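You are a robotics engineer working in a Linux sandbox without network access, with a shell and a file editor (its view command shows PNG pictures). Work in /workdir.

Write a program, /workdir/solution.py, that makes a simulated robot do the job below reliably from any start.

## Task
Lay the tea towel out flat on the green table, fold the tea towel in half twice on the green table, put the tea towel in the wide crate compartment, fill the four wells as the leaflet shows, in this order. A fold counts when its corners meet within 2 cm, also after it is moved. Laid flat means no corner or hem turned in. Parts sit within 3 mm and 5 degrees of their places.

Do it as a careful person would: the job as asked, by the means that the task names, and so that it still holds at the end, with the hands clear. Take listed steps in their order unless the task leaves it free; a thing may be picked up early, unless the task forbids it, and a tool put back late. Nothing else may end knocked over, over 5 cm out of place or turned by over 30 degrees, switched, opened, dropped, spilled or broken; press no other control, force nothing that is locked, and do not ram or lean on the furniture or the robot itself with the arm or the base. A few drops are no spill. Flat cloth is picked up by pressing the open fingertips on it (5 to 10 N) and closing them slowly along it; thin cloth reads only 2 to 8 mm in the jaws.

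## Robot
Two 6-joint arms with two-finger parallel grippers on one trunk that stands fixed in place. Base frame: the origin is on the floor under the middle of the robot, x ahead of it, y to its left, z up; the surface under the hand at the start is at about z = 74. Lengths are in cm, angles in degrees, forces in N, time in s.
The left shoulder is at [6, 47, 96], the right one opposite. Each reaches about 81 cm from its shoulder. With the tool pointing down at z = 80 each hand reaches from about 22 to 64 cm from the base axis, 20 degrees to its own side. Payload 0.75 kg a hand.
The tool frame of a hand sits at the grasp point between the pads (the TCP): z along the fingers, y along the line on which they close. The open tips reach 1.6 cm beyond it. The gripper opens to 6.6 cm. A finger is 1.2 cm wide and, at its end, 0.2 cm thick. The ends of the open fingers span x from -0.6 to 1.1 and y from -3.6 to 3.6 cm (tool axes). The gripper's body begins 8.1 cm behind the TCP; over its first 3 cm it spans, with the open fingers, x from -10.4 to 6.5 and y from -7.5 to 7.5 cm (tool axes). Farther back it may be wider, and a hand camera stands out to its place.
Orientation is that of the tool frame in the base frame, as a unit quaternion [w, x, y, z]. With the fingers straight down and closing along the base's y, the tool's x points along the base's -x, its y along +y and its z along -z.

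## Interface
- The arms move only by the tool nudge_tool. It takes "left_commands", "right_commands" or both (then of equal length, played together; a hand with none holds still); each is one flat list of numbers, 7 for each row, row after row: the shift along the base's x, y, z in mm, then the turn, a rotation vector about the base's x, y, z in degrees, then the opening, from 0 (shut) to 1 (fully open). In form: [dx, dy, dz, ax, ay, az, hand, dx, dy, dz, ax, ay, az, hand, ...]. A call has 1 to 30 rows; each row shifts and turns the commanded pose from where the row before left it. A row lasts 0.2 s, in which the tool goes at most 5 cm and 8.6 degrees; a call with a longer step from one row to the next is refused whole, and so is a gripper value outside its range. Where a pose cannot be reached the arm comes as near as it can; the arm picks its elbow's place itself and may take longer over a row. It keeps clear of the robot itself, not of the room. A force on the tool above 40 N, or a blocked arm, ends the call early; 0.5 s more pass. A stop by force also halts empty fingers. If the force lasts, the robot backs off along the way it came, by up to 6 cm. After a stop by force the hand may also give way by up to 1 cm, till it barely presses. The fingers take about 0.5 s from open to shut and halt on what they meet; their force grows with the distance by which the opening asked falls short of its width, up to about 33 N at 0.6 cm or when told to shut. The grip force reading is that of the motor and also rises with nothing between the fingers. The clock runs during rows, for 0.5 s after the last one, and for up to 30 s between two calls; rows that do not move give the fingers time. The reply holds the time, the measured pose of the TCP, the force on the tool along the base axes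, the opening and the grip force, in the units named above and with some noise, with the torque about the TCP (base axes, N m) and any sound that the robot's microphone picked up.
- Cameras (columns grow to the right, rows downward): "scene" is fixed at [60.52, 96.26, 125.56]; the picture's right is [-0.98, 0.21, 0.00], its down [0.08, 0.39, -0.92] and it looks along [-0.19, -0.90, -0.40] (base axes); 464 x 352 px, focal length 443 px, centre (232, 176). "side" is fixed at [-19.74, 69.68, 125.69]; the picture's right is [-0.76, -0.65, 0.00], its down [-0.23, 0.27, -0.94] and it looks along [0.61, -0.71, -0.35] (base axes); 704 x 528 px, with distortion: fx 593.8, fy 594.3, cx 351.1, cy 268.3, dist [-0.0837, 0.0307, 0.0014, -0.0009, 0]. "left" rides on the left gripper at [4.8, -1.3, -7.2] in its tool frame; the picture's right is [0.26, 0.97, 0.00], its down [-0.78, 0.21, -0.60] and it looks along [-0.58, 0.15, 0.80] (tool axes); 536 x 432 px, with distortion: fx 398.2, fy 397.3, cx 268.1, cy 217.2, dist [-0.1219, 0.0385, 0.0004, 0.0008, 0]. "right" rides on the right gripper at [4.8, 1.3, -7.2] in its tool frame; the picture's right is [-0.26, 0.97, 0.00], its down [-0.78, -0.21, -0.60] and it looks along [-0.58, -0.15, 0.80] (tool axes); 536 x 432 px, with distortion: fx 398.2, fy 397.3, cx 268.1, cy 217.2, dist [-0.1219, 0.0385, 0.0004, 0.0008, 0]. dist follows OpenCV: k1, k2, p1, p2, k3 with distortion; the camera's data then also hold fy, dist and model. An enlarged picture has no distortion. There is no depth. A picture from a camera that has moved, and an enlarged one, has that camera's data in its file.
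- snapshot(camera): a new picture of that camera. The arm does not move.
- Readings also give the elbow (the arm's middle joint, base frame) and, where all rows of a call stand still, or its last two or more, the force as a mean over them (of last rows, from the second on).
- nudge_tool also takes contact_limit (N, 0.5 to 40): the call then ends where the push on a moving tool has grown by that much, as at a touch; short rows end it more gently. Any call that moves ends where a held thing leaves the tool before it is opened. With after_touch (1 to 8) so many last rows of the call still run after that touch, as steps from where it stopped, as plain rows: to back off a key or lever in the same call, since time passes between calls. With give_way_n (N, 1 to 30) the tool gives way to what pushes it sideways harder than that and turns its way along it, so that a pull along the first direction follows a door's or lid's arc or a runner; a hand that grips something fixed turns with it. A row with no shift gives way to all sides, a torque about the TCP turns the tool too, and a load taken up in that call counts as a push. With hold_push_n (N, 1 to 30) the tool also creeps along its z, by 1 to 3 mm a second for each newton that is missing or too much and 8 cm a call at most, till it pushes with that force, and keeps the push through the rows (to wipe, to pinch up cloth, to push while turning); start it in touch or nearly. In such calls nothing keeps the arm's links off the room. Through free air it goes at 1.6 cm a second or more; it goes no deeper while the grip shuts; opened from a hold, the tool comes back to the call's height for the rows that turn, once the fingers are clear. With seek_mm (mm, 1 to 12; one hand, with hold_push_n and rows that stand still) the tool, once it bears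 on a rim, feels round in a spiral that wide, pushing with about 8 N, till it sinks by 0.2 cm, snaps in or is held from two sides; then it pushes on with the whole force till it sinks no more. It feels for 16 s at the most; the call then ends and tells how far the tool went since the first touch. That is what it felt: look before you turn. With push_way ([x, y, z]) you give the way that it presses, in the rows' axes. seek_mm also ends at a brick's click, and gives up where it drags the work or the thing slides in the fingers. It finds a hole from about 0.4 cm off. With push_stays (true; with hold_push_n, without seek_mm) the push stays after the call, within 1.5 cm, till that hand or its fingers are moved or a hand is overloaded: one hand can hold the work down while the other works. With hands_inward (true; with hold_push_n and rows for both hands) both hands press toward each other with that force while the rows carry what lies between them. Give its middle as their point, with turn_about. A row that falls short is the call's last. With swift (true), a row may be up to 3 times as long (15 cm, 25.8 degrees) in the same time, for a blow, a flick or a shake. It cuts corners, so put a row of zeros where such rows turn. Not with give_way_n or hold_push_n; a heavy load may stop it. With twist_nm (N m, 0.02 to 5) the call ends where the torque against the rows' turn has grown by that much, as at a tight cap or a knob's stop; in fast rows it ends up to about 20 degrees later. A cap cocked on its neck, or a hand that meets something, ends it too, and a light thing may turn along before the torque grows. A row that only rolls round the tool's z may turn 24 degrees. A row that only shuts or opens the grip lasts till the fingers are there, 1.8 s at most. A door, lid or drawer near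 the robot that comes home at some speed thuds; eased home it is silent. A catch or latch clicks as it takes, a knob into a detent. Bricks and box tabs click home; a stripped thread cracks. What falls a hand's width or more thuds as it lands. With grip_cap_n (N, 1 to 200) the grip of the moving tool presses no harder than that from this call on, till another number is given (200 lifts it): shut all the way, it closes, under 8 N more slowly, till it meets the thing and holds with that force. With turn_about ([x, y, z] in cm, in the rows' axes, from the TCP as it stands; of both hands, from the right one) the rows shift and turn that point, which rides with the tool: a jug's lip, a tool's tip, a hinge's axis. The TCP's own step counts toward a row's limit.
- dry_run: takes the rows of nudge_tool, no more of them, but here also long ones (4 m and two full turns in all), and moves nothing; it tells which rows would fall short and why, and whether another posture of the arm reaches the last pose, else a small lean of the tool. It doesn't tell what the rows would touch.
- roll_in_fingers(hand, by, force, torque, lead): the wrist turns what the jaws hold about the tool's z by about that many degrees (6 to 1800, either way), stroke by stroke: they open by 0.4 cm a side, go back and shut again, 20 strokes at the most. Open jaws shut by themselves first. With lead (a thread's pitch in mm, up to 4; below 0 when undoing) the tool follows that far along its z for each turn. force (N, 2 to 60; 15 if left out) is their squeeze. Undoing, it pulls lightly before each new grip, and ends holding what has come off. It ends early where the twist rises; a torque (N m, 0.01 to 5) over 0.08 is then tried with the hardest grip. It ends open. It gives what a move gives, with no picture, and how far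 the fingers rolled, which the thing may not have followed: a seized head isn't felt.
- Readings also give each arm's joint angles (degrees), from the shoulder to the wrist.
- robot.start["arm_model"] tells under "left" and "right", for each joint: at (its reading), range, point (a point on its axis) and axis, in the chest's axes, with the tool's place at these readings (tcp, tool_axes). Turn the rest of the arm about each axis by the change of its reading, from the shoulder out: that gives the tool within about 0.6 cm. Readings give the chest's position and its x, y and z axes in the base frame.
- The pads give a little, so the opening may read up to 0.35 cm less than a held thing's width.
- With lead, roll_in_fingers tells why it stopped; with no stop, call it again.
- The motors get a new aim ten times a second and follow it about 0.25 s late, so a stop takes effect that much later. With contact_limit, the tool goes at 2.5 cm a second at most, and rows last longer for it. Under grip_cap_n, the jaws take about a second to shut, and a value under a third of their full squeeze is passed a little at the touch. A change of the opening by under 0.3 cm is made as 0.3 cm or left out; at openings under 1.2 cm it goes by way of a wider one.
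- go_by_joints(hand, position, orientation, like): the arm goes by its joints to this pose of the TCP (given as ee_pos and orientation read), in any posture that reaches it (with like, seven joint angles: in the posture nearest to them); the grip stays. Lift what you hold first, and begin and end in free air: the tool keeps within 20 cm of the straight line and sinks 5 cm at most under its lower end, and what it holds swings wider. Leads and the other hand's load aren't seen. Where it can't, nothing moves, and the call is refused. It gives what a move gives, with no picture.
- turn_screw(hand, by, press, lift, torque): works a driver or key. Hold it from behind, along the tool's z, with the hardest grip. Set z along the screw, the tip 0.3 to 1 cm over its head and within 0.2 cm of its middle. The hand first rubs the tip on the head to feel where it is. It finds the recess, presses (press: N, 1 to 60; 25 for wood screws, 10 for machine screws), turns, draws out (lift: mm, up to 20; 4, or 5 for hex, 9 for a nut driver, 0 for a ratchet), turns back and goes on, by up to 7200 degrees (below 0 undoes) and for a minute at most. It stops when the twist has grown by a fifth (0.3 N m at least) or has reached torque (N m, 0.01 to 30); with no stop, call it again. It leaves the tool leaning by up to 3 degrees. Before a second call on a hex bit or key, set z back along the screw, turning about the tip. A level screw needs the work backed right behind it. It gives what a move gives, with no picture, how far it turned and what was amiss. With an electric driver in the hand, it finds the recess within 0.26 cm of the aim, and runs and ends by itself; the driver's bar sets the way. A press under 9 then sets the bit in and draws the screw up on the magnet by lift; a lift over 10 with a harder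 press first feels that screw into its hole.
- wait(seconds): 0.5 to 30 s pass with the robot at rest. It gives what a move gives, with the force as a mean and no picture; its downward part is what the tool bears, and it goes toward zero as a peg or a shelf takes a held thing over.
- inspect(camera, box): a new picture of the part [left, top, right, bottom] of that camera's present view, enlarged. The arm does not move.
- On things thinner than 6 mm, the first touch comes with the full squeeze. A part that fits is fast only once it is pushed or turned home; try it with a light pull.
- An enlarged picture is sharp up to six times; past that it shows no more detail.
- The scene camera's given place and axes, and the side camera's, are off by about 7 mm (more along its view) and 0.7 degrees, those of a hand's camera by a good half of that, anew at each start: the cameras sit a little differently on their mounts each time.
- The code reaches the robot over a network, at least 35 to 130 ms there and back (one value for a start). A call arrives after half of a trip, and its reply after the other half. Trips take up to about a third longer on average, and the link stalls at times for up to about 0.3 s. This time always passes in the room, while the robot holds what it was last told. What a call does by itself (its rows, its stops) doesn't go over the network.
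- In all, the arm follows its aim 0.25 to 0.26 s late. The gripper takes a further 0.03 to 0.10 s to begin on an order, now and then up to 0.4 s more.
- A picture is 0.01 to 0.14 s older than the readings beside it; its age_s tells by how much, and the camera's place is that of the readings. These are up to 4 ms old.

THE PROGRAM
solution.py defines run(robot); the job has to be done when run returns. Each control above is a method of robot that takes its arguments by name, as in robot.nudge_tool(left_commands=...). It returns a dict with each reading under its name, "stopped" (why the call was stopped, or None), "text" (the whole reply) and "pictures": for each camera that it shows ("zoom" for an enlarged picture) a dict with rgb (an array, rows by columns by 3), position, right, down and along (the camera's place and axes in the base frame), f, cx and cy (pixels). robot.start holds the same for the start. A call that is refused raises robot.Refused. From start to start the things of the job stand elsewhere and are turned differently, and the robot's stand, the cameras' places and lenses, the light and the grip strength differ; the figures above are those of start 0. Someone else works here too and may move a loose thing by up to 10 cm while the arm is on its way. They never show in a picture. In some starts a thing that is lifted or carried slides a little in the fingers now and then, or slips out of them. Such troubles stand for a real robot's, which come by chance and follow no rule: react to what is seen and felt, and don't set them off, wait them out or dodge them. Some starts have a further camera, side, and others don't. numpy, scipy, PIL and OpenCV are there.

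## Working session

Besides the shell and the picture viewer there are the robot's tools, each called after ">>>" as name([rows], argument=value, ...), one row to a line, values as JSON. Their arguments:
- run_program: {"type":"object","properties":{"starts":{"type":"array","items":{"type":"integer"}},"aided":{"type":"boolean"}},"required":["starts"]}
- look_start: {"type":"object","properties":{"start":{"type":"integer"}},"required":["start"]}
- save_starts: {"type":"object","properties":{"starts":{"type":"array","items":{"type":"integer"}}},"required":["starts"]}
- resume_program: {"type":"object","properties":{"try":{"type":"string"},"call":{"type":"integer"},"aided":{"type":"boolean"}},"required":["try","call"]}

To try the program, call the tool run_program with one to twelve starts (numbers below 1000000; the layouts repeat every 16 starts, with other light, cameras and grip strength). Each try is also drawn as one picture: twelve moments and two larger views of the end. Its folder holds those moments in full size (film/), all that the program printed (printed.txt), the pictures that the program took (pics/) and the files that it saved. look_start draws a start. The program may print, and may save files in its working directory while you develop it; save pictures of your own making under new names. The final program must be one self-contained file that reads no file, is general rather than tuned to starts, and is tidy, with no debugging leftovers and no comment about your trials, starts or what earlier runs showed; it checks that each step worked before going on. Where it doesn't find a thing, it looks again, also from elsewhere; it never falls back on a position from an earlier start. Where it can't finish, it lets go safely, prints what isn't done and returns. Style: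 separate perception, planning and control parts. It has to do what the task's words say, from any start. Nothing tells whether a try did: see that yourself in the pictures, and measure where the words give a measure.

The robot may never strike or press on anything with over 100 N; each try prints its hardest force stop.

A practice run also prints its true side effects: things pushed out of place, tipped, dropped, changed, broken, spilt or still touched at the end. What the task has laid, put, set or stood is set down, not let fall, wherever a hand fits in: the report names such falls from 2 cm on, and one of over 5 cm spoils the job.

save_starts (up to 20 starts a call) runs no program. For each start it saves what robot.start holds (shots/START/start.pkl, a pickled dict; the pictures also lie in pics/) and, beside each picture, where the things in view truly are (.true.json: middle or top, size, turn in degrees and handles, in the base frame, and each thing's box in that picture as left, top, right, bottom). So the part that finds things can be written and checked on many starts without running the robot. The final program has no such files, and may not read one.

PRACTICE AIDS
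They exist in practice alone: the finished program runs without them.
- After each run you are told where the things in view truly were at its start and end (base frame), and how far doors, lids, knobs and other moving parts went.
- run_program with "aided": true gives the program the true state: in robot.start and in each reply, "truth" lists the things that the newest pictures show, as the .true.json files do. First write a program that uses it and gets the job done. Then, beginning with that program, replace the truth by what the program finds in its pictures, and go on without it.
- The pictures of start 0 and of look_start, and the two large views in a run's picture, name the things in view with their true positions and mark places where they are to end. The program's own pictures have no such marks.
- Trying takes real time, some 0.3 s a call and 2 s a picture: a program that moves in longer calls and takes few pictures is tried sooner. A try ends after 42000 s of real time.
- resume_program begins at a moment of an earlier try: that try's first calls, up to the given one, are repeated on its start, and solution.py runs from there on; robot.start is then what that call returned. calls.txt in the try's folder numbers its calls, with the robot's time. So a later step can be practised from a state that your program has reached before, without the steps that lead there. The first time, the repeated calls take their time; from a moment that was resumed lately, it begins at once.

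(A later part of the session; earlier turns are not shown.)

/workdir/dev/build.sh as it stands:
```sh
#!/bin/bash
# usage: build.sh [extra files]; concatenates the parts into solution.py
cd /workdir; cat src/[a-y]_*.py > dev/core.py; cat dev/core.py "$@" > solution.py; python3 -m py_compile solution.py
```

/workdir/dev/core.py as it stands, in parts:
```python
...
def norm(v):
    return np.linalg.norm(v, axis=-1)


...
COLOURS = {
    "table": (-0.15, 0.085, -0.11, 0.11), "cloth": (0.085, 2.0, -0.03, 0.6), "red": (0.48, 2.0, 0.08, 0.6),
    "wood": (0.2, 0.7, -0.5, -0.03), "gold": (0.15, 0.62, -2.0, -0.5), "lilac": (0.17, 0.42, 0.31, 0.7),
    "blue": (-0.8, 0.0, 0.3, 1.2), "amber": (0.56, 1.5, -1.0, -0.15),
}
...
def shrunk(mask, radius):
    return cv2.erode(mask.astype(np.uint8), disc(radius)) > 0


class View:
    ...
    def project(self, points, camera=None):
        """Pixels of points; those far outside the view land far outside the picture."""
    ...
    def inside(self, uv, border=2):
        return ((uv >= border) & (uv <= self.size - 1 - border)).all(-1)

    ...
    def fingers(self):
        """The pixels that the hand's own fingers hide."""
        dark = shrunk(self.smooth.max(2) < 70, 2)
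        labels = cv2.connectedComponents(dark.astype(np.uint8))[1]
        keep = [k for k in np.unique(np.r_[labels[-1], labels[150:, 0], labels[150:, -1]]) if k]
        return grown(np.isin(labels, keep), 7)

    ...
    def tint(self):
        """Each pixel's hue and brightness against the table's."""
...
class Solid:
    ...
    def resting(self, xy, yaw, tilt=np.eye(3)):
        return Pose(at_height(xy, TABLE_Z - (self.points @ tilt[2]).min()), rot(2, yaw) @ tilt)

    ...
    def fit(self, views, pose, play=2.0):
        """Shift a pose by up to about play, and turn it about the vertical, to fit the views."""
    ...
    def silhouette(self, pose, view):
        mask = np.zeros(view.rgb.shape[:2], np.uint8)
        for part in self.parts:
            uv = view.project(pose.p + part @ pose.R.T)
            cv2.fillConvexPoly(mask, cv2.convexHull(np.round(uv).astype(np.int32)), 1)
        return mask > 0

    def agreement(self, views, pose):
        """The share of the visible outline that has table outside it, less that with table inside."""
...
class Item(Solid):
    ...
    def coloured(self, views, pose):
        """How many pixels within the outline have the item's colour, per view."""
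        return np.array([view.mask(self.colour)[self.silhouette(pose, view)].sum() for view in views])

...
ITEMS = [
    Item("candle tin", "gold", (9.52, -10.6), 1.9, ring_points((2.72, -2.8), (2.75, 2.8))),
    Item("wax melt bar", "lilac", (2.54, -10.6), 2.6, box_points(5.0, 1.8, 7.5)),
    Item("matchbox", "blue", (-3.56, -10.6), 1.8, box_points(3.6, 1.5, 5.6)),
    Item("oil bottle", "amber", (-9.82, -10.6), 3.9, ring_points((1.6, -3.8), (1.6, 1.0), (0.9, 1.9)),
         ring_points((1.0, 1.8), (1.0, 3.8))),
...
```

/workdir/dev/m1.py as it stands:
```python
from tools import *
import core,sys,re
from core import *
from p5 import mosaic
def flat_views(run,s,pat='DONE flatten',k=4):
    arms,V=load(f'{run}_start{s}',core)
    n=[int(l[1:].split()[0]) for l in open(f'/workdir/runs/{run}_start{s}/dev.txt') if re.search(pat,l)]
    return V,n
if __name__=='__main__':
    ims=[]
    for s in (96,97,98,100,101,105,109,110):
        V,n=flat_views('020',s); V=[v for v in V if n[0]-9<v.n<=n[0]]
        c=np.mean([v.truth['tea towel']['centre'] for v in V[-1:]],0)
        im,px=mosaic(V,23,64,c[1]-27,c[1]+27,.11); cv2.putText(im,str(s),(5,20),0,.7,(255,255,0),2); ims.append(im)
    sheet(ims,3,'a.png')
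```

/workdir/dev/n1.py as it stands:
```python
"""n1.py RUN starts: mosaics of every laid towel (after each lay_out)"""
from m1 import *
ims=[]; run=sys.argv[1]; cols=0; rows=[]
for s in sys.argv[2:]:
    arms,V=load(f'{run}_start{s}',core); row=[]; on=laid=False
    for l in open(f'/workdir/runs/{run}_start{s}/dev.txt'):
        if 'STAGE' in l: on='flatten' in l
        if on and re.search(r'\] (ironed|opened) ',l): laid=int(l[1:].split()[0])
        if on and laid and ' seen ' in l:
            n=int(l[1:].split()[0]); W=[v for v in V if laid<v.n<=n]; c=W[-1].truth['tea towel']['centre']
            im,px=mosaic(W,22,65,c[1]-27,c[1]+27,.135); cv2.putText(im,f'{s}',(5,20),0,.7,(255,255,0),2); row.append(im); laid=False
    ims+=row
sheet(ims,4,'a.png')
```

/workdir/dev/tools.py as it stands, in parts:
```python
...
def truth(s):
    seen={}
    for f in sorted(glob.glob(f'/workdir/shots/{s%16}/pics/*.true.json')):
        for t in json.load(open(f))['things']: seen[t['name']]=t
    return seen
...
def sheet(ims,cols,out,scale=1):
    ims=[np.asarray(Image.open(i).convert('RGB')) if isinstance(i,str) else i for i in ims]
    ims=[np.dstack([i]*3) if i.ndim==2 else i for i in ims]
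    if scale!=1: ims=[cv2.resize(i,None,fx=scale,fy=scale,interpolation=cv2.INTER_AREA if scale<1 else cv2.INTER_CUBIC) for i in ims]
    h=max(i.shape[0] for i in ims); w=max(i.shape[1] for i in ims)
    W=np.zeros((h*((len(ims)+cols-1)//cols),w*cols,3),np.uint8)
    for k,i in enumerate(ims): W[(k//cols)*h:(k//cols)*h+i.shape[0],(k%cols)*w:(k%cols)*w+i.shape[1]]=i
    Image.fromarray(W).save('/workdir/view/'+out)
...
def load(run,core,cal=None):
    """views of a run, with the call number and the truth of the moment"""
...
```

View /workdir/view/a.png

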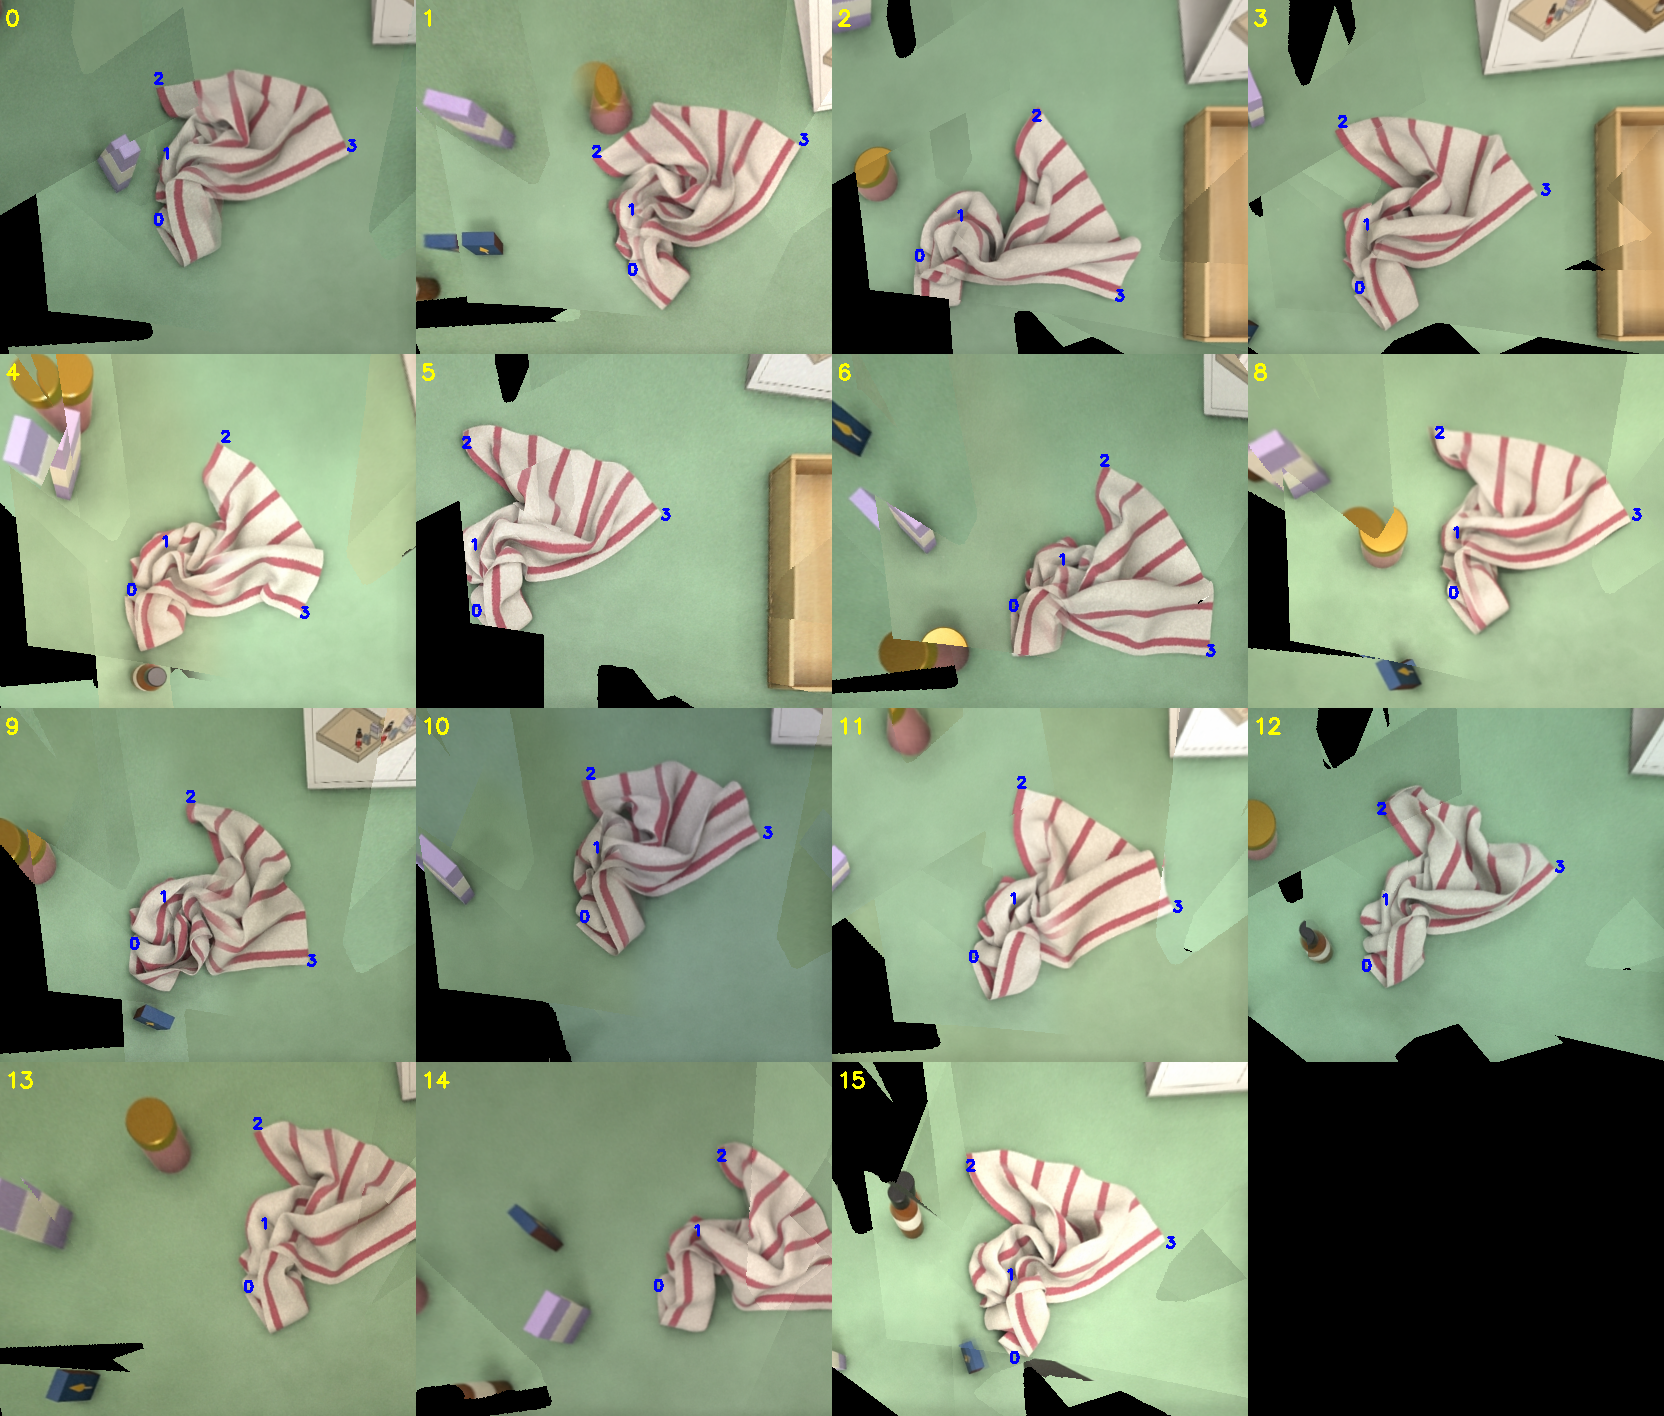

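```bash
cd /workdir/dev; python n1.py 024 120 122 124; grep -hE "\] (hem|ironed|held open)" ../runs/024_start12[024]/dev.txt | sed 's/array//g' | cut -c1-140 | tail -22
```

```text
[126 181s 851r] held open 0.85 top 78.6 [[33.5, 18.8, 75.6], [61.0, 19.2, 74.1], [61.7, -25.9, 74.2], [34.1, -25.6, 75.4]]
[140 194s 972r] ironed open 1.0 top 74.8 [[29.1, 18.6, 74.1], [60.1, 18.4, 74.1], [59.7, -26.8, 74.2], [28.0, -26.1, 74.1]]
[162 228s 1154r] held open 0.48 top 77.1 [[37.4, 19.7, 74.2], [38.6, 20.2, 74.1], [36.0, -25.3, 74.1], [37.2, -25.7, 74.2]]
[224 333s 1763r] held open 0.23 top 81.0 [[56.9, -52.7, 77.3], [55.7, -52.1, 78.7], [56.5, -51.6, 76.2], [56.1, -50.5, 77.8]]
[231 340s 1799r] ironed open 0.26 top 77.0 [[57.3, -54.5, 74.6], [57.0, -53.8, 75.5], [57.3, -52.9, 74.6], [57.7, -51.8, 74.6]]
[77 109s 291r] hem [([63.91, -2.1 ]), ([ 55.29, -18.4 ])] 22.75 pull [-7.87  6.  ]
[89 128s 439r] hem [([61.96, -1.95]), ([ 48.18, -17.05])] 23.5 pull [-6.77  5.  ]
[125 193s 1002r] held open 0.51 top 78.9 [[38.8, 20.5, 74.1], [41.9, 23.8, 74.1], [54.9, -14.0, 74.1], [31.3, -18.8, 74.2]]
[138 208s 1103r] ironed open 0.63 top 77.1 [[34.6, 20.5, 74.1], [37.1, 24.7, 74.3], [55.5, -13.6, 74.1], [26.9, -19.8, 74.1]]
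[148 217s 1131r] hem [([39.48, 26.97]), ([ 55.35, -12.98])] 44.0 pull [-1.15 -6.  ]
[167 251s 1400r] held open 0.86 top 78.6 [[31.3, 26.3, 74.1], [52.2, 21.8, 74.5], [54.7, -20.3, 75.4], [26.5, -18.6, 74.2]]
[179 264s 1518r] ironed open 0.94 top 75.7 [[34.2, 27.0, 74.1], [57.9, 20.3, 74.3], [59.8, -21.1, 74.1], [28.4, -18.0, 74.2]]
[189 274s 1551r] hem [([34.18, 27.32]), ([ 28.49, -17.69])] 45.75 pull [-0.31  0.  ]
[201 296s 1697r] held open 0.9 top 78.6 [[32.4, 24.4, 75.9], [56.5, 21.1, 74.2], [60.2, -21.1, 74.1], [32.6, -20.9, 75.3]]
[213 310s 1787r] ironed open 1.0 top 74.7 [[26.9, 24.6, 74.1], [54.7, 20.8, 74.2], [58.2, -21.2, 74.1], [26.7, -21.1, 74.2]]
[108 135s 380r] hem [([61.67,  3.81]), ([ 50.48, -13.91])] 23.75 pull [-3.73  3.  ]
[137 192s 801r] held open 0.48 top 78.7 [[36.2, 20.2, 74.1], [45.0, 26.5, 74.1], [52.5, -14.5, 74.7], [33.7, -20.7, 74.1]]
[150 205s 931r] ironed open 0.58 top 77.5 [[32.0, 19.2, 74.2], [43.7, 26.9, 74.1], [52.9, -14.1, 74.6], [34.3, -22.1, 74.1]]
[160 214s 960r] hem [([44.43, 26.09]), ([ 52.95, -14.33])] 42.25 pull [-1.01 -1.  ]
[174 238s 1117r] held open 0.89 top 78.8 [[27.4, 25.8, 74.1], [54.8, 23.7, 75.7], [54.1, -19.5, 75.9], [26.7, -19.7, 74.3]]
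[187 251s 1205r] ironed open 0.98 top 75.0 [[29.7, 25.9, 74.1], [60.6, 24.4, 74.1], [59.3, -20.1, 74.2], [28.2, -19.5, 74.3]]
[208 280s 1369r] held open 0.49 top 78.1 [[34.7, 24.1, 74.2], [35.8, 25.1, 74.2], [34.4, -20.6, 74.1], [37.8, -21.2, 74.5]]
```

View /workdir/view/a.png

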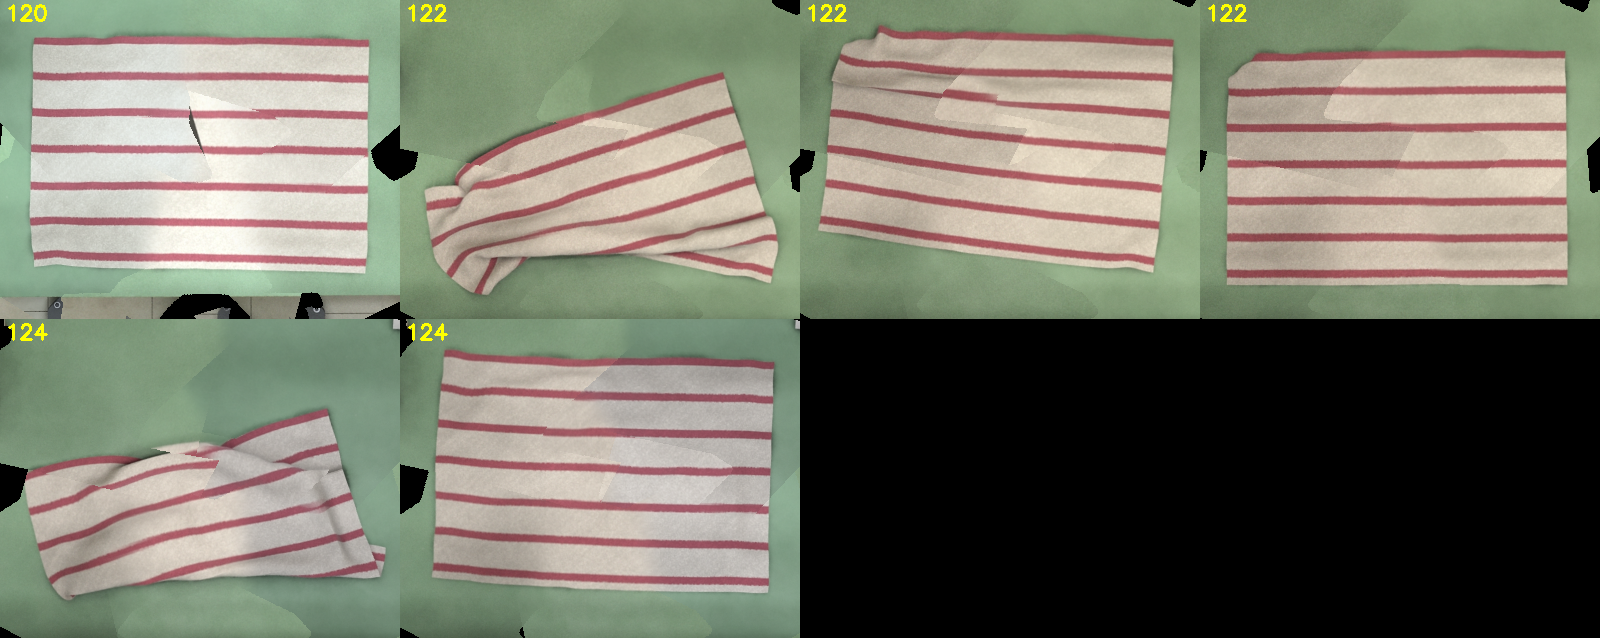

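```bash
cd /workdir/runs; for f in 0[0-2]*/dev.txt; do awk -v f=${f%/*} '/STAGE/{st=$5} /left the tool/{print f, st, $1, $9,$10,$11; getline; print "      ->", substr($0,1,150)}' $f; done | tail -50; cat 024_start126/printed.txt | tail -5; ls 024_start126
```

```text
013_start5  [56 row 6 (right
      -> [56 115s 619r] shut l [54.36  5.04 76.07] err [0. 0. 0.] [0. 0. 0.] F [ 0.1 -0.9  1.4] op 0.9
013_start53  [17 row 4 (left
      -> [19 41s 102r] variant P 1 T1
013_start83  [92 row 3 (right
      -> [92 170s 1000r] TRY 0 {'left': (0.23, 5.4, 3), 'right': (0.23, 5.4, 6)}
014_start37  [42 row 8 (right
      -> [43 95s 597r] hang open 0.6 top 95.9 [[29.2, -15.3, 74.1], [24.8, 15.3, 74.1], [56.1, 15.7, 95.9], [57.3, -0.5, 74.1]]
014_start51  [11 row 4 (left
      -> [21 42s 124r] variant {'swing': 45, 'sweep': 1.0, 'drop': 1.8, 'side': 5.5}
015_start51  [11 row 5 (left
      -> [25 55s 120r] variant {'s': 7.5, 'apex': 0.95, 'side': 7.4, 'kind': 'T3', 'tilt': 25, 'a2': 15}
015_start67  [33 row 2 (left
      -> [33 71s 320r] TRY 0 {'left': (0.0, 4.8, 3, 1.0), 'right': (0.24, 4.8, 3, 1.0)}
015_start85  [17 row 13 (left
      -> [19 44s 84r] variant {'s': 7.5, 'apex': 1.05, 'side': 5.0, 'kind': 'T4', 'tilt': 25, 'a2': 15}
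016_start21  [59 row 2 (left
      -> [59 120s 614r] TRY 0 {'left': (0.0, 4.5, 0, 1.0), 'right': (0.1, 4.5, 0, 1.0)}
016_start37  [11 row 4 (left
      -> [17 40s 93r] NOTE nudge_tool ['stopped: stopped in row 4 (left hand): the held thing left the tool; the commanded pose is now the measured one']
016_start37  [60 row 2 (left
      -> [60 119s 588r] TRY 0 {'left': (0.0, 4.5, 0, 1.0), 'right': (0.0, 4.5, 0, 1.0)}
016_start51  [5 row 4 (left
      -> [25 55s 131r] variant {'s': 1.7, 'apex': 1.0, 'speed': 16, 'side': 7.4, 'inner': 4.2}
016_start85  [61 row 2 (right
      -> [61 116s 574r] TRY 0 {'left': (0.11, 4.5, 0, 1.0), 'right': (0.0, 4.5, 0, 1.0)}
017_start83  [27 row 4 (left
      -> [43 65s 184r] variant slow
018_start53  [107 row 2 (left
      -> [107 177s 1232r] TRY 0 {'left': (0.0, 4.6, 0, 1.0), 'right': (0.22, 4.6, 0, 1.0)}
018_start85  [20 row 8 (left
      -> [34 57s 140r] variant {'taut': 1.5, 'more': 0.5}
019_start21  [13 row 5 (left
      -> [34 63s 177r] variant {'d': -1, 'w': 5.2, 's': 2.6, 'speed': 10, 'side': 6.0}
024_start112 flatten [137 row 5 (left
      -> [138 185s 901r] pinched l tip [53.43 20.72 77.08] err [ 0.16 -0.18  0.38] op 0.26 F [ 6.4 -5.  -4.9]
024_start112 flatten [211 row 6 (right
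      -> [212 283s 1617r] pinched l tip [32.35 16.69 76.6 ] err [ 0.01 -0.11 -0.1 ] op 0.31 F [ 1.7 -1.9 -5.7]
024_start114 flatten [223 row 6 (left
      -> [224 298s 1573r] pinched l tip [54.21 28.32 77.7 ] err [ 0.79 -0.39  1.  ] op 0.23 F [-0.8  0.7 -5.2]
024_start118 flatten [137 row 2 (left
      -> [138 204s 1113r] level {'left': 0.04702210721876554, 'right': 0.11049260092825364}
024_start124 fold_lengthwise [201 row 6 (left
      -> [202 272s 1288r] pinched l tip [45.37 21.43 77.48] err [ 0.48 -0.76  0.78] op 0.18 F [-0.2  0.8 -4. ]
024_start125 flatten [142 row 2 (left
      -> [143 203s 974r] level {'left': 0.12819628229730995, 'right': 0.06066120234726213}
024_start125 flatten [185 row 2 (left
      -> [190 268s 1271r] level {'left': -0.09954934558476225, 'right': -0.09000968751139737}
024_start126 flatten [108 row 6 (left
      -> [109 157s 547r] pinched l tip [49.03 -8.75 78.19] err [-0.14 -0.69  1.16] op 0.24 F [ 4.9 -4.3 -5. ]
cal.pkl
calls.txt
dev.txt
film
film.png
log.pkl
pics
printed.txt
solution.py
```

```bash
cd /workdir; cat src/c_things.py
```

```text
# ======================================================================================
# Perception: table, crate, leaflet and items
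# ======================================================================================

class TopView:
    """A grid on a level plane, and what the views show at each of its cells."""

    def __init__(self, views, low, high, cell, z=TABLE_Z + 0.1):
        self.low, self.cell = np.asarray(low, float), cell
        self.xy = np.dstack(np.meshgrid(*(np.arange(a, b, cell) for a, b in zip(low, high)), indexing="ij"))
        self.points = at_height(self.xy, z)
        self.pixels = {view: view.project(self.points) for view in views}

    def count(self, colour):
        """In how many of the views each cell has that colour."""
        return sum(np.round(view.share(colour, uv)) for view, uv in self.pixels.items())

    @cached_property
    def bare(self):
        return self.count("table") > 0

    def at(self, mask, xy):
        return ndimage.map_coordinates(mask.astype(np.uint8), ((xy - self.low) / self.cell).T, order=0, mode="nearest") > 0

    def best(self, scores):
        return self.xy[np.unravel_index(scores.argmax(), scores.shape)]

    def outside(self, blocks, margin):
        return np.all([block.distance(self.points) > margin for block in blocks], axis=0)

    def patch(self, mask, weight=1.0):
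        """The connected part of a mask that weighs most, without its whiskers."""
        radius = max(1, round(0.3 / self.cell))
        labels, count = ndimage.label(grown(shrunk(mask, radius), radius + 1) & mask)
        if count == 0:
            raise Failure("a thing is not in sight")
        return labels == 1 + np.argmax(ndimage.sum(mask * weight, labels, range(1, count + 1)))


def box_points(x, y, z):
    return np.array(list(itertools.product((-x / 2, x / 2), (-y / 2, y / 2), (-z / 2, z / 2))))


def ring_points(*rings):
    return np.array([[*along(angle) * radius, z] for radius, z in rings for angle in range(0, 360, 15)])


class Solid:
    """A thing of known shape, made of convex parts, that is placed by its outline against the table."""

    def __init__(self, *parts):
        self.parts, self.points = parts, np.vstack(parts)

    def resting(self, xy, yaw, tilt=np.eye(3)):
        return Pose(at_height(xy, TABLE_Z - (self.points @ tilt[2]).min()), rot(2, yaw) @ tilt)

    def misses(self, pose, view, rim):
        """How many pixels the rim points lie outside the outline."""
        gaps = []
        for part in self.parts:
            local = (pose.p + part @ pose.R.T - view.camera.p) @ view.camera.R
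            hull = cv2.convexHull((local[:, :2] / np.maximum(local[:, 2:], 1.0)).astype(np.float32))[:, 0].astype(float)
            normals = -across(unit(np.roll(hull, -1, 0) - hull))
            gaps.append((rim @ normals.T - (hull * normals).sum(1)).max(1))
        return np.min(gaps, axis=0) * view.focal[0] - 0.8

    def fit(self, views, pose, play=2.0):
        """Shift a pose by up to about play, and turn it about the vertical, to fit the views."""
        def moved(x):
            return Pose(pose.p + [x[0], x[1], 0], rot(2, x[2] * 10) @ pose.R)

        def residuals(x):
            return np.concatenate([self.misses(moved(x), view, rim) for view, rim in rims.items()]), 0.3

        x = np.zeros(3)
        for reach in (play, play / 2, play / 4, 0.25, 0.15):
            bands = {view: max(3.0, reach * view.focal[0] / norm(pose.p - view.camera.p)) for view in views}
            rims = {view: view.rim[abs(self.misses(moved(x), view, view.rim)) < band][::2] for view, band in bands.items()}
            for _ in range(2):
                x = robust_step(residuals, x, np.mean(list(bands.values())) / 3, np.array([play, play, 4.0]))[0]
        return moved(x)

    def silhouette(self, pose, view):
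        mask = np.zeros(view.rgb.shape[:2], np.uint8)
        for part in self.parts:
            uv = view.project(pose.p + part @ pose.R.T)
            cv2.fillConvexPoly(mask, cv2.convexHull(np.round(uv).astype(np.int32)), 1)
        return mask > 0

    def agreement(self, views, pose):
        """The share of the visible outline that has table outside it, less that with table inside."""
        outer, inner = [], []
        for view in views:
            mask, table = self.silhouette(pose, view), view.mask("table")
            outer.append(table[grown(mask, 4) & ~grown(mask, 2) & ~view.fingers])
            inner.append(table[shrunk(mask, 2) & ~shrunk(mask, 4) & ~view.fingers])
        outer, inner = np.concatenate(outer), np.concatenate(inner)
        return outer.sum() / (len(outer) + 20) - 2 * inner.sum() / (len(inner) + 1)


class Item(Solid):
    """A thing for a well: its colour, its well in the crate's axes, and where below its top it is held."""

    def __init__(self, name, colour, well, hold, *parts):
        super().__init__(*parts)
        self.name, self.colour, self.well, self.hold = name, colour, np.array(well), hold
        self.size = np.ptp(self.points, axis=0)
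        self.round = len(self.points) > 8

    def coloured(self, views, pose):
        """How many pixels within the outline have the item's colour, per view."""
        return np.array([view.mask(self.colour)[self.silhouette(pose, view)].sum() for view in views])

    def top_first(self, views, pose):
        """The pose, turned end for end if the gold lid is seen at its foot."""
        if self.colour != "gold":
            return pose
        lid = Solid(self.points[self.points[:, 2] > 0], self.points[self.points[:, 2] > 0] * [1, 1, 0.5])
        poses = pose, Pose(pose.p, pose.R @ rot(0, 180))
        return max(poses, key=lambda p: sum(view.mask("gold")[lid.silhouette(p, view)].sum() for view in views))

    def guess(self, views, xy, tilt, yaws):
        """The resting pose near a place that covers most of the item's colour and least of the table."""
        shifts = at_height(list(itertools.product(np.arange(-4, 4.1, 0.4), repeat=2)), 0.0)
        points = np.vstack([self.points[::1 + 2 * self.round] * share for share in (0.85, 0.6, 0.3)])
        options = []
        for pose in (self.resting(xy, yaw, tilt) for yaw in yaws):
            placed = pose.p + points @ pose.R.T + shifts[:, None]
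            scores = sum(view.share(self.colour, uv) - 3 * view.share("table", uv)
                         for view in views for uv in [view.project(placed)]).sum(1)
            scores = ndimage.uniform_filter(scores.reshape(21, 21), 2).ravel()
            options.append((scores.max(), Pose(pose.p + shifts[scores.argmax()], pose.R)))
        return [pose for _, pose in sorted(options, key=lambda option: -option[0])[:3]]

    def identify(self, views, xy):
        """The best pose near a place, standing or else lying, and its agreement with the views."""
        half_turn = range(0, 180, 20)
        postures = [(np.eye(3), [0] if self.round else half_turn),
                    (rot(0, 90), range(0, 360, 20) if len(self.parts) > 1 else half_turn)]
        postures += [] if self.round else [(rot(1, 90), half_turn)]
        best = (-math.inf, None)
        for tilt, yaws in postures:
            for pose in self.guess(views, xy, tilt, yaws) if best[0] < 0.85 else []:
                pose = self.fit(views, pose, 1.0)
                best = max(best, (self.agreement(views, pose) - 0.05 * (tilt[2, 2] < 1), pose), key=lambda b: b[0])
        return best

    def find(self, views, blocks, near, radius, enough):
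        """The item's pose within a radius of a place, or None if no pose agrees enough with the views."""
        tops = [TopView(views, np.subtract(near[:2], radius), np.add(near[:2], radius), 0.5, TABLE_Z + z)
                for z in (0.8, 3.0, 5.2)]
        votes = sum(top.count(self.colour) * ~top.bare * top.outside(blocks, 0.5) for top in tops)
        votes = ndimage.gaussian_filter(votes, 2) * (ndimage.uniform_filter(tops[0].bare.astype(float), 25) > 0.2)
        for _ in range(3):
            xy = tops[0].best(votes)
            counts = self.coloured(views, self.resting(xy, 0))
            best = [views[i] for i in np.argsort(-counts)[:4] if counts[i] > 20]
            score, pose = self.identify(best, xy) if best and votes.max() > 0.1 else (0, None)
            if score > enough:
                return self.top_first(best, pose)
            votes[norm(tops[0].xy - xy) < 5] = 0
        return None


# In the order of the leaflet's steps.
ITEMS = [
    Item("candle tin", "gold", (9.52, -10.6), 1.9, ring_points((2.72, -2.8), (2.75, 2.8))),
    Item("wax melt bar", "lilac", (2.54, -10.6), 2.6, box_points(5.0, 1.8, 7.5)),
    Item("matchbox", "blue", (-3.56, -10.6), 1.8, box_points(3.6, 1.5, 5.6)),
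    Item("oil bottle", "amber", (-9.82, -10.6), 3.9, ring_points((1.6, -3.8), (1.6, 1.0), (0.9, 1.9)),
         ring_points((1.0, 1.8), (1.0, 3.8))),
]
CRATE_SIZE = np.array([28.0, 28.8, 3.6])
CRATE_FLOOR_Z = TABLE_Z + 0.5
COMPARTMENT, COMPARTMENT_SIZE = np.array([0.0, 3.5]), np.array([26.6, 20.4])
CRATE = Solid(box_points(*CRATE_SIZE))
LEAFLET_SIZE = np.array([19.3, 42.0, 27.6])
LEAFLET = Solid(np.array([(x, y, z) for x, z in ((-9.65, -13.8), (9.65, -13.8), (0.0, 13.8)) for y in (-21, 21)]))


def find_left_edge(top):
    """The y at which the table ends on the left."""
    table = grown(shrunk(top.bare, 2), 2)
    rows = table[(top.xy[:, 0, 0] > 22) & (top.xy[:, 0, 0] < 60) & table.any(1)]
    if len(rows) == 0:
        raise Failure("the table's edge is not in sight")
    return float(np.percentile(top.xy[0, -1, 1] - rows[:, ::-1].argmax(1) * top.cell, 65))


def find_near_edge(top):
    """The x at which the table begins."""
    table = top.patch(top.bare)
    return float(np.percentile(top.xy[0, 0, 0] + table[:, table.any(0)].argmax(0) * top.cell, 30))


def find_crate(views, top):
    """The crate's pose; its wells lie along the side to the right."""
    wood = ndimage.uniform_filter(((top.count("wood") > 1) & ~top.bare).astype(float), CRATE_SIZE[:2] // top.cell)
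    return refit_crate(views, CRATE.resting(top.best(wood), 0), 3.0)


def refit_crate(views, pose, play):
    views = [view for view in views if view.mask("wood").mean() > 0.08]
    if views:
        pose = CRATE.fit(views, pose, play)
        if CRATE.agreement(views, pose) > 0.3:
            return pose
    raise Failure("the crate is not in sight")


def well_rim(item):
    """Points on the rim of an item's well in the crate's axes, and their outward directions."""
    half = item.size[1::-1] / 2 + 0.1
    if item.round:
        outward = np.array([along(angle) for angle in range(0, 360, 12)])
        points = outward * half
    else:
        outward = np.repeat([along(angle) for angle in range(0, 360, 90)], 8, axis=0)
        points = (outward + across(outward) * np.tile(np.linspace(-0.75, 0.75, 8), 4)[:, None]) * half
    return np.c_[at_height(points + item.well, CRATE_SIZE[2] / 2), at_height(outward, 0.0)]


def align_wells(view, crate, items):
    """Fit the crate to the rims of these items' empty wells; also gives the share of the rims that fits."""
    points, outward = np.hsplit(np.vstack([well_rim(item) for item in items]), 2)
    shade, pivot = np.log(view.smooth.sum(2) + 20), points.mean(0)

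    def moved(x):
        R = rot(2, x[3]) @ crate.R
        return Pose(crate.p + x[:3] + (crate.R - R) @ pivot, R)

    def pixels(x, local):
        pose = moved(x)
        return view.project(pose.p + local @ pose.R.T).astype(np.float32)

    def residuals(x):
        return ((pixels(x, points) - found) * normals).sum(1), clear / 3

    x = np.zeros(4)
    for reach in (0.6, 0.3, 0.15):
        uv = pixels(x, points[:, None] + outward[:, None] * np.linspace(-reach, reach, 31)[:, None])
        profile = cv2.remap(shade, uv, None, cv2.INTER_LINEAR)
        rise = profile[:, 4:] - profile[:, :-4]
        hidden = cv2.remap(view.fingers.astype(np.uint8), uv, None, cv2.INTER_NEAREST).any(1)
        clear = view.inside(uv).all(1) & ~hidden & (rise.max(1) > 0.1 * reach)
        found, normals = uv[np.arange(len(uv)), rise.argmax(1) + 2], unit(uv[:, -1] - uv[:, 0])
        for _ in range(3):
            x = robust_step(residuals, x, 6 * reach, np.array([0.6, 0.6, 0.3, 1.0]))[0]
    return moved(x), np.mean(clear & (abs(residuals(x)[0]) < 1.5))


def shows_seated(view, item, pose):
    """Whether the item's colour shows on what would stand out of its well, and hardly anywhere else."""
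    points = pose.p + item.points @ pose.R.T
    above = at_height(points, np.maximum(points[:, 2], TABLE_Z + CRATE_SIZE[2]))
    outline = Solid(above).silhouette(Pose(np.zeros(3), np.eye(3)), view)
    colour = view.mask(item.colour)
    return colour[outline].mean() > 0.1 and colour[grown(outline, 40) & ~grown(outline, 10)].sum() < 0.3 * colour[outline].sum()


def towel_in_crate(views, crate):
    """The area of cloth within the crate's wide compartment, and that on its walls."""
    centre = (crate.p + crate.R @ at_height(COMPARTMENT, 0.0))[:2]
    areas = []
    for z, inner, outer in ((CRATE_FLOOR_Z + 1.0, -99, 0.0), (TABLE_Z + CRATE_SIZE[2], 0.1, 0.7)):
        top = TopView(views, centre - 17, centre + 17, 0.2, z)
        beyond = (abs((top.xy - centre) @ crate.R[:2, :2]) - COMPARTMENT_SIZE / 2).max(-1)
        cloth = (top.count("cloth") > 0) & (top.count("wood") == 0) & ~top.bare
        areas.append((cloth & (beyond > inner) & (beyond < outer)).sum() * top.cell ** 2)
    return areas


def find_leaflet(views, top, crate):
    """The pose of the leaflet's stand, which is behind the crate."""
    x, y = top.xy[..., 0], top.xy[..., 1]
    paper = ~top.bare & (top.count("cloth") > 0) & (x > crate.p[0] + 14.5) & (x < crate.p[0] + 36) & (y < crate.p[1] + 40)
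    cells = top.xy[top.patch(paper & (y > crate.p[1] - 27))]
    guess = np.percentile(cells[:, 0], 5) + LEAFLET_SIZE[0] / 2, np.percentile(cells[:, 1], 98) - LEAFLET_SIZE[1] / 2
    return LEAFLET.fit(views, LEAFLET.resting(guess, 0), 5.0)
```

```bash
cd /workdir; sed -n '1,110p' src/b_view.py
```

```text
# ======================================================================================
# Perception: pictures and self-calibration
# ======================================================================================

# Ranges of log(red / green) and log(blue / green), both taken against the table's own.
COLOURS = {
    "table": (-0.15, 0.085, -0.11, 0.11), "cloth": (0.085, 2.0, -0.03, 0.6), "red": (0.48, 2.0, 0.08, 0.6),
    "wood": (0.2, 0.7, -0.5, -0.03), "gold": (0.15, 0.62, -2.0, -0.5), "lilac": (0.17, 0.42, 0.31, 0.7),
    "blue": (-0.8, 0.0, 0.3, 1.2), "amber": (0.56, 1.5, -1.0, -0.15),
}


def disc(radius):
    return cv2.getStructuringElement(cv2.MORPH_ELLIPSE, (2 * radius + 1, 2 * radius + 1))


def grown(mask, radius):
    return cv2.dilate(mask.astype(np.uint8), disc(radius)) > 0


def shrunk(mask, radius):
    return cv2.erode(mask.astype(np.uint8), disc(radius)) > 0


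class View:
    """A hand camera's picture; its place follows the arm's latest calibration."""

    def __init__(self, picture, arm, q, opening):
        self.arm, self.q, self.opening = arm, q, opening
        self.rgb = np.ascontiguousarray(picture["rgb"], np.uint8)
        self.size = np.array(self.rgb.shape[1::-1])
        self.focal = np.array([picture["f"], picture.get("fy", picture["f"])])
        self.centre = np.array([picture["cx"], picture["cy"]])
        self.dist = np.array(picture.get("dist", np.zeros(5)), float)
        tool = arm.forward(q)
        axes = Rotation.from_matrix(np.array([picture[k] for k in ("right", "down", "along")]).T).as_matrix()
        self.mount = Pose(tool.R.T @ (picture["position"] - tool.p), tool.R.T @ axes)
        self.cached = (None, None)
        self.masks = {}

    def camera_with(self, errors):
        tool = self.arm.forward(self.q + self.arm.offset(self.q, errors))
        return Pose(tool.p + tool.R @ (self.mount.p + errors[9:12]), tool.R @ turn_matrix(errors[6:9]) @ self.mount.R)

    @property
    def camera(self):
        if self.cached[0] is not self.arm.errors:
            self.cached = (self.arm.errors, self.camera_with(self.arm.errors))
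        return self.cached[1]

    def project(self, points, camera=None):
        """Pixels of points; those far outside the view land far outside the picture."""
        camera = camera or self.camera
        local = (points - camera.p) @ camera.R
        xy = np.clip(local[..., :2] / np.maximum(local[..., 2:], 1e-3), -3, 3)
        x, y = xy[..., 0], xy[..., 1]
        k1, k2, p1, p2, _ = self.dist
        r2 = x * x + y * y
        radial = 1 + k1 * r2 + k2 * r2 * r2
        bent = np.stack([x * radial + 2 * p1 * x * y + p2 * (r2 + 2 * x * x),
                         y * radial + 2 * p2 * x * y + p1 * (r2 + 2 * y * y)], -1)
        return bent * self.focal + self.centre

    def local_rays(self, uv):
        K = np.array([[self.focal[0], 0, self.centre[0]], [0, self.focal[1], self.centre[1]], [0, 0, 1]])
        xy = cv2.undistortPoints(np.asarray(uv, float).reshape(-1, 1, 2), K, self.dist).reshape(-1, 2)
        return unit(at_height(xy, 1.0))

    def inside(self, uv, border=2):
        return ((uv >= border) & (uv <= self.size - 1 - border)).all(-1)

    @cached_property
    def smooth(self):
        return cv2.GaussianBlur(self.rgb.astype(np.float32), (0, 0), 0.8)

    @cached_property
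    def fingers(self):
        """The pixels that the hand's own fingers hide."""
        dark = shrunk(self.smooth.max(2) < 70, 2)
        labels = cv2.connectedComponents(dark.astype(np.uint8))[1]
        keep = [k for k in np.unique(np.r_[labels[-1], labels[150:, 0], labels[150:, -1]]) if k]
        return grown(np.isin(labels, keep), 7)

    @cached_property
    def tint(self):
        """Each pixel's hue and brightness against the table's."""
        rgb = self.smooth + 4
        hue = np.log(rgb[..., [0, 2]] / rgb[..., 1:2])
        green = (hue[..., 0] < -0.11) & (hue[..., 1] < -0.08) & (rgb[..., 1] > 70) & (rgb[..., 1] < 250)
        if green.mean() < 0.02:
            return hue + [0.19, 0.23], rgb.max(2) / 170
        return hue - np.median(hue[green], axis=0), rgb.max(2) / np.median(rgb[green, 1])

    def mask(self, colour):
        """The pixels of that colour."""
        if colour not in self.masks:
            (hue, light), (a0, a1, b0, b1) = self.tint, COLOURS[colour]
            found = (hue[..., 0] > a0) & (hue[..., 0] < a1) & (hue[..., 1] > b0) & (hue[..., 1] < b1)
            found &= light > {"table": 0.45, "cloth": 0.55, "lilac": 0.5}.get(colour, 0.2)
            if colour == "lilac":
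                found &= self.smooth[..., 2] > self.smooth[..., 1] + 12
            self.masks[colour] = cv2.medianBlur(found.astype(np.uint8), 3) > 0
        return self.masks[colour]

    def share(self, colour, uv):
        """How much of that colour there is at a grid of pixels."""
        return cv2.remap(self.mask(colour).astype(np.float32), uv.astype(np.float32), None, cv2.INTER_LINEAR)
```

```bash
cd /workdir/dev; ./build.sh >/dev/null; cat > i1.py <<'E'
from m1 import *
NAMES = dict(zip(ITEMS, ('candle tin', 'wax melt bar', 'blue matchbox', 'small oil bottle')))
arms,V=load('024_start121',core); it=ITEMS[3]; T=truth(9)[NAMES[it]]; p=np.array(T['centre']); print(T, len(V))
ims=[]
for v in V:
    u=v.project(p)
    if v.inside(u,10):
        pose=it.resting(p,0); print(v.n,u.round(),it.coloured([v],pose),round(it.agreement([v],it.fit([v],pose,1.)),2),end=' | ')
        im=np.pad(v.rgb,((80,80),(80,80),(0,0)))[int(u[1]):int(u[1])+160,int(u[0]):int(u[0])+160]; ims.append(cv2.resize(im,None,fx=1.5,fy=1.5))
sheet(ims,6,'a.png')
E
python i1.py; grep -c . ../runs/024_start121/dev.txt; head -12 ../runs/024_start121/dev.txt | cut -c1-200
```

```text
{'name': 'small oil bottle', 'centre': [27.1, 30.3, 77.8], 'size': [3.2, 3.2, 7.6], 'yaw': 178.0, 'tilt': 0, 'foot_top_z': [74.0, 81.6], 'box': [175, 371, 193, 388]} 28
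2 [256.  39.] [0] 0.93 | 32 [243. 121.] [0] 0.93 | 33 [504. 349.] [0] 0.83 | 8
[0 0s 0r] variant shift 2.0 drop 2.5
[30 27s 99r] crate [ 42.05 -44.19  75.8 ] -0.2839981667356201 leaflet [ 71.78 -34.57  87.8 ] edges 20.4 45.59999999999856
[30 27s 99r] found candle tin [51.6, 21.7, 76.8] yaw -177.0 tilt 0 est err [ 0.25 -0.09  0.  ] dyaw 3 up 1
[30 27s 99r] found wax melt bar [44.8, 36.0, 77.7] yaw 108.0 tilt 0 est err [ 0.4  -0.08  0.05] dyaw 0 up 1
[30 27s 99r] found matchbox [31.3, 6.9, 76.8] yaw 66.0 tilt 0 est err [ 0.26 -0.07  0.  ] dyaw 0 up 1
[30 27s 99r] NOT FOUND oil bottle
[30 27s 99r] STAGE clear_table
[42 46s 145r] FAILURE the oil bottle is not in sight ['main', 'run', 'clear_table', 'place_of', 'find_item']
```

View /workdir/view/a.png

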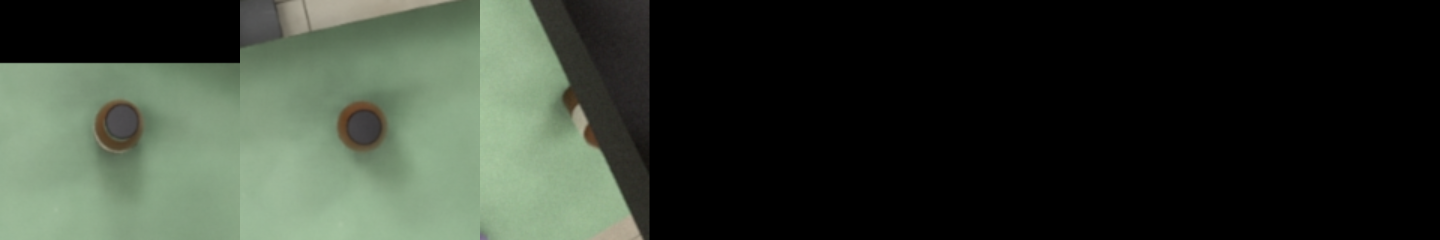

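```bash
cd /workdir/dev; cat > i2.py <<'E'
from m1 import *
NAMES = dict(zip(ITEMS, ('candle tin', 'wax melt bar', 'blue matchbox', 'small oil bottle')))
import matplotlib
E
cat > i2.py <<'E'
from m1 import *
NAMES = dict(zip(ITEMS, ('candle tin', 'wax melt bar', 'blue matchbox', 'small oil bottle')))
W=np.full((2*500,3*500,3),255,np.uint8)[:500]; px=lambda h:((h[:,0]+.4)/1.8*499).clip(0,499).astype(int); py=lambda h:((.9-h[:,1])/2.2*499).clip(0,499).astype(int)
for run in [f'024_start{s}' for s in (112,113,114,115,116,118,120,121,122,124,125,126)]:
    arms,V=load(run,core); s=int(run.split('start')[1]); T=truth(s); row=[]
    for k,it in ((0,ITEMS[3]),(1,ITEMS[0])):
        t=T[NAMES[it]]; pose=it.resting(t['centre'],t['yaw']); c=[]
        for v in V[:20]:
            if v.inside(v.project(pose.p),10):
                m=shrunk(it.silhouette(it.fit([v],pose,1.),v),1)&~v.fingers; h=v.tint[0][m][::3]; W[py(h),px(h)+500*k]=v.rgb[m][::3]; c.append(int(it.coloured([v],pose)[0]))
        row.append(c)
    print(s,row)
    v=V[10]; 
    for v in V[6:16:3]:
        h=v.tint[0][~v.fingers][::40]; W[py(h),px(h)+1000]=v.rgb[~v.fingers][::40]
for k in range(3):
  for c in ('amber','gold','red','wood'):
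    a0,a1,b0,b1=COLOURS[c]; h=np.array([[a0,b0],[a1,b1]]); cv2.rectangle(W,(int(px(h)[0]+500*k),int(py(h)[0])),(int(px(h)[1]+500*k),int(py(h)[1])),(0,0,255),1)
sheet([W],1,'a.png')
E
python i2.py
```

```text
112 [[40, 0, 18, 134, 185, 267], [895, 725, 1265, 213, 0, 404, 0]]
113 [[0, 179, 243, 337], [1306, 1514, 1348, 1257, 1458, 1777, 2491, 1601, 2692]]
114 [[9, 0, 445, 297], [1882, 73, 440, 2827, 922, 2148, 0, 2545]]
115 [[132, 150, 43, 356], [1637, 2680, 3499, 525, 2649, 1742]]
116 [[180, 0, 85, 35], [1421, 914, 563, 367, 1315, 696, 0, 362, 473, 1430]]
118 [[138, 0, 225, 0, 299, 97, 293], [6, 0, 409, 1263, 349]]
120 [[169, 0, 248, 50, 251, 77, 287], [0, 1419, 1856, 2294, 1270, 592, 2210, 2110, 6052, 2956]]
121 [[0], [1688, 338, 500, 2536, 724, 2053, 0]]
122 [[184, 0, 111, 6], [1565, 2668, 3230, 532, 3314, 1745]]
124 [[4, 0, 220, 278, 279], [1478, 0, 2371, 253, 2320, 674, 2153, 1106]]
125 [[100, 131, 295, 92, 303, 322], [1179, 1155, 1272, 1053, 1374, 1742, 946, 1599, 2230]]
126 [[32, 0, 239, 338, 155], [1754, 0, 753, 1329, 2399]]
```

View /workdir/view/a.png

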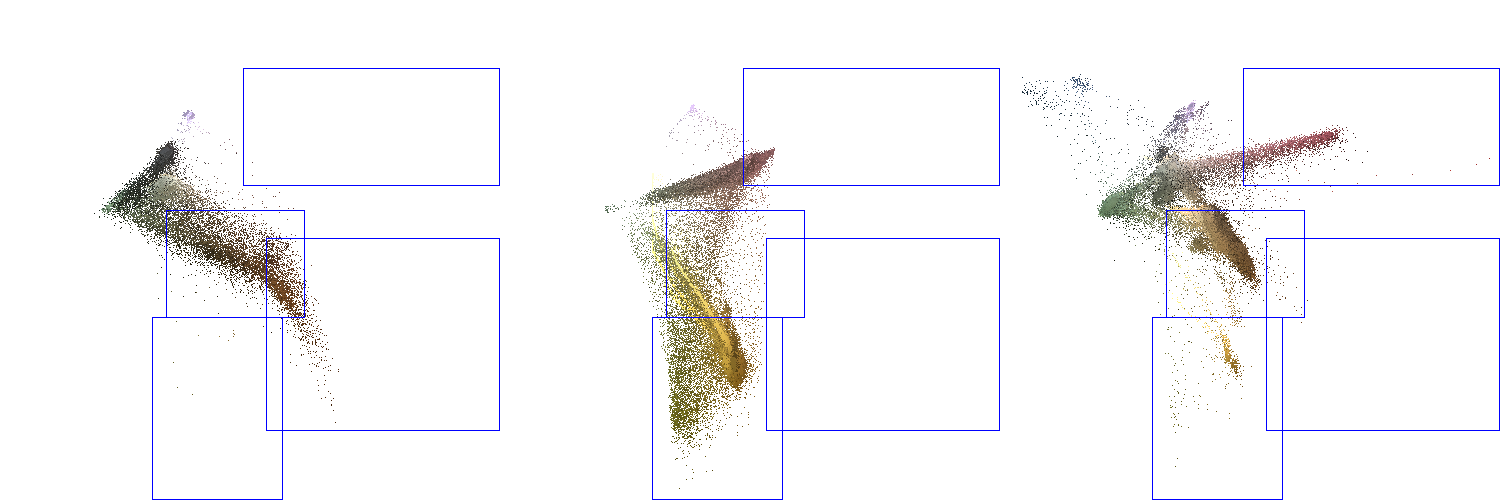

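```bash
cd /workdir/dev; cat > i3.py <<'E'
from m1 import *
NAMES = dict(zip(ITEMS, ('candle tin', 'wax melt bar', 'blue matchbox', 'small oil bottle'))); ims=[]
for f in sorted(glob.glob('/workdir/runs/02[04]*/dev.txt')):
    M=re.findall(r'\[(\d+) [^\]]*\] FAILURE the (.*) is not where it was',open(f).read())
    if not M: continue
    run=f.split('/')[-2]; arms,V=load(run,core)
    for n,name in M:
        it=[i for i in ITEMS if i.name==name][0]; v=[v for v in V if v.n<=int(n)][-1]; t=v.truth[NAMES[it]]
        pose=it.fit([v],it.resting(t['centre'],t['yaw']),1.); im=v.rgb.copy()
        cv2.drawContours(im,cv2.findContours(it.silhouette(pose,v).astype(np.uint8),0,1)[0],-1,(0,0,255),1); cv2.drawContours(im,cv2.findContours(v.fingers.astype(np.uint8),0,1)[0],-1,(255,0,255),1)
        t0=[w for w in V if w.n<v.n][-1].truth[NAMES[it]]
        cv2.putText(im,f'{run[:3]} {run[9:]} ag {it.agreement([v],pose):.2f} col {it.coloured([v],pose)[0]} mv {norm(np.subtract(t["centre"],t0["centre"])):.1f}',(5,30),0,.8,(255,255,0),2); ims.append(cv2.resize(im,None,fx=.6,fy=.6,interpolation=cv2.INTER_AREA))
print(len(ims)); sheet(ims[:20],5,'a.png')
E
python i3.py
```

```text
26
```

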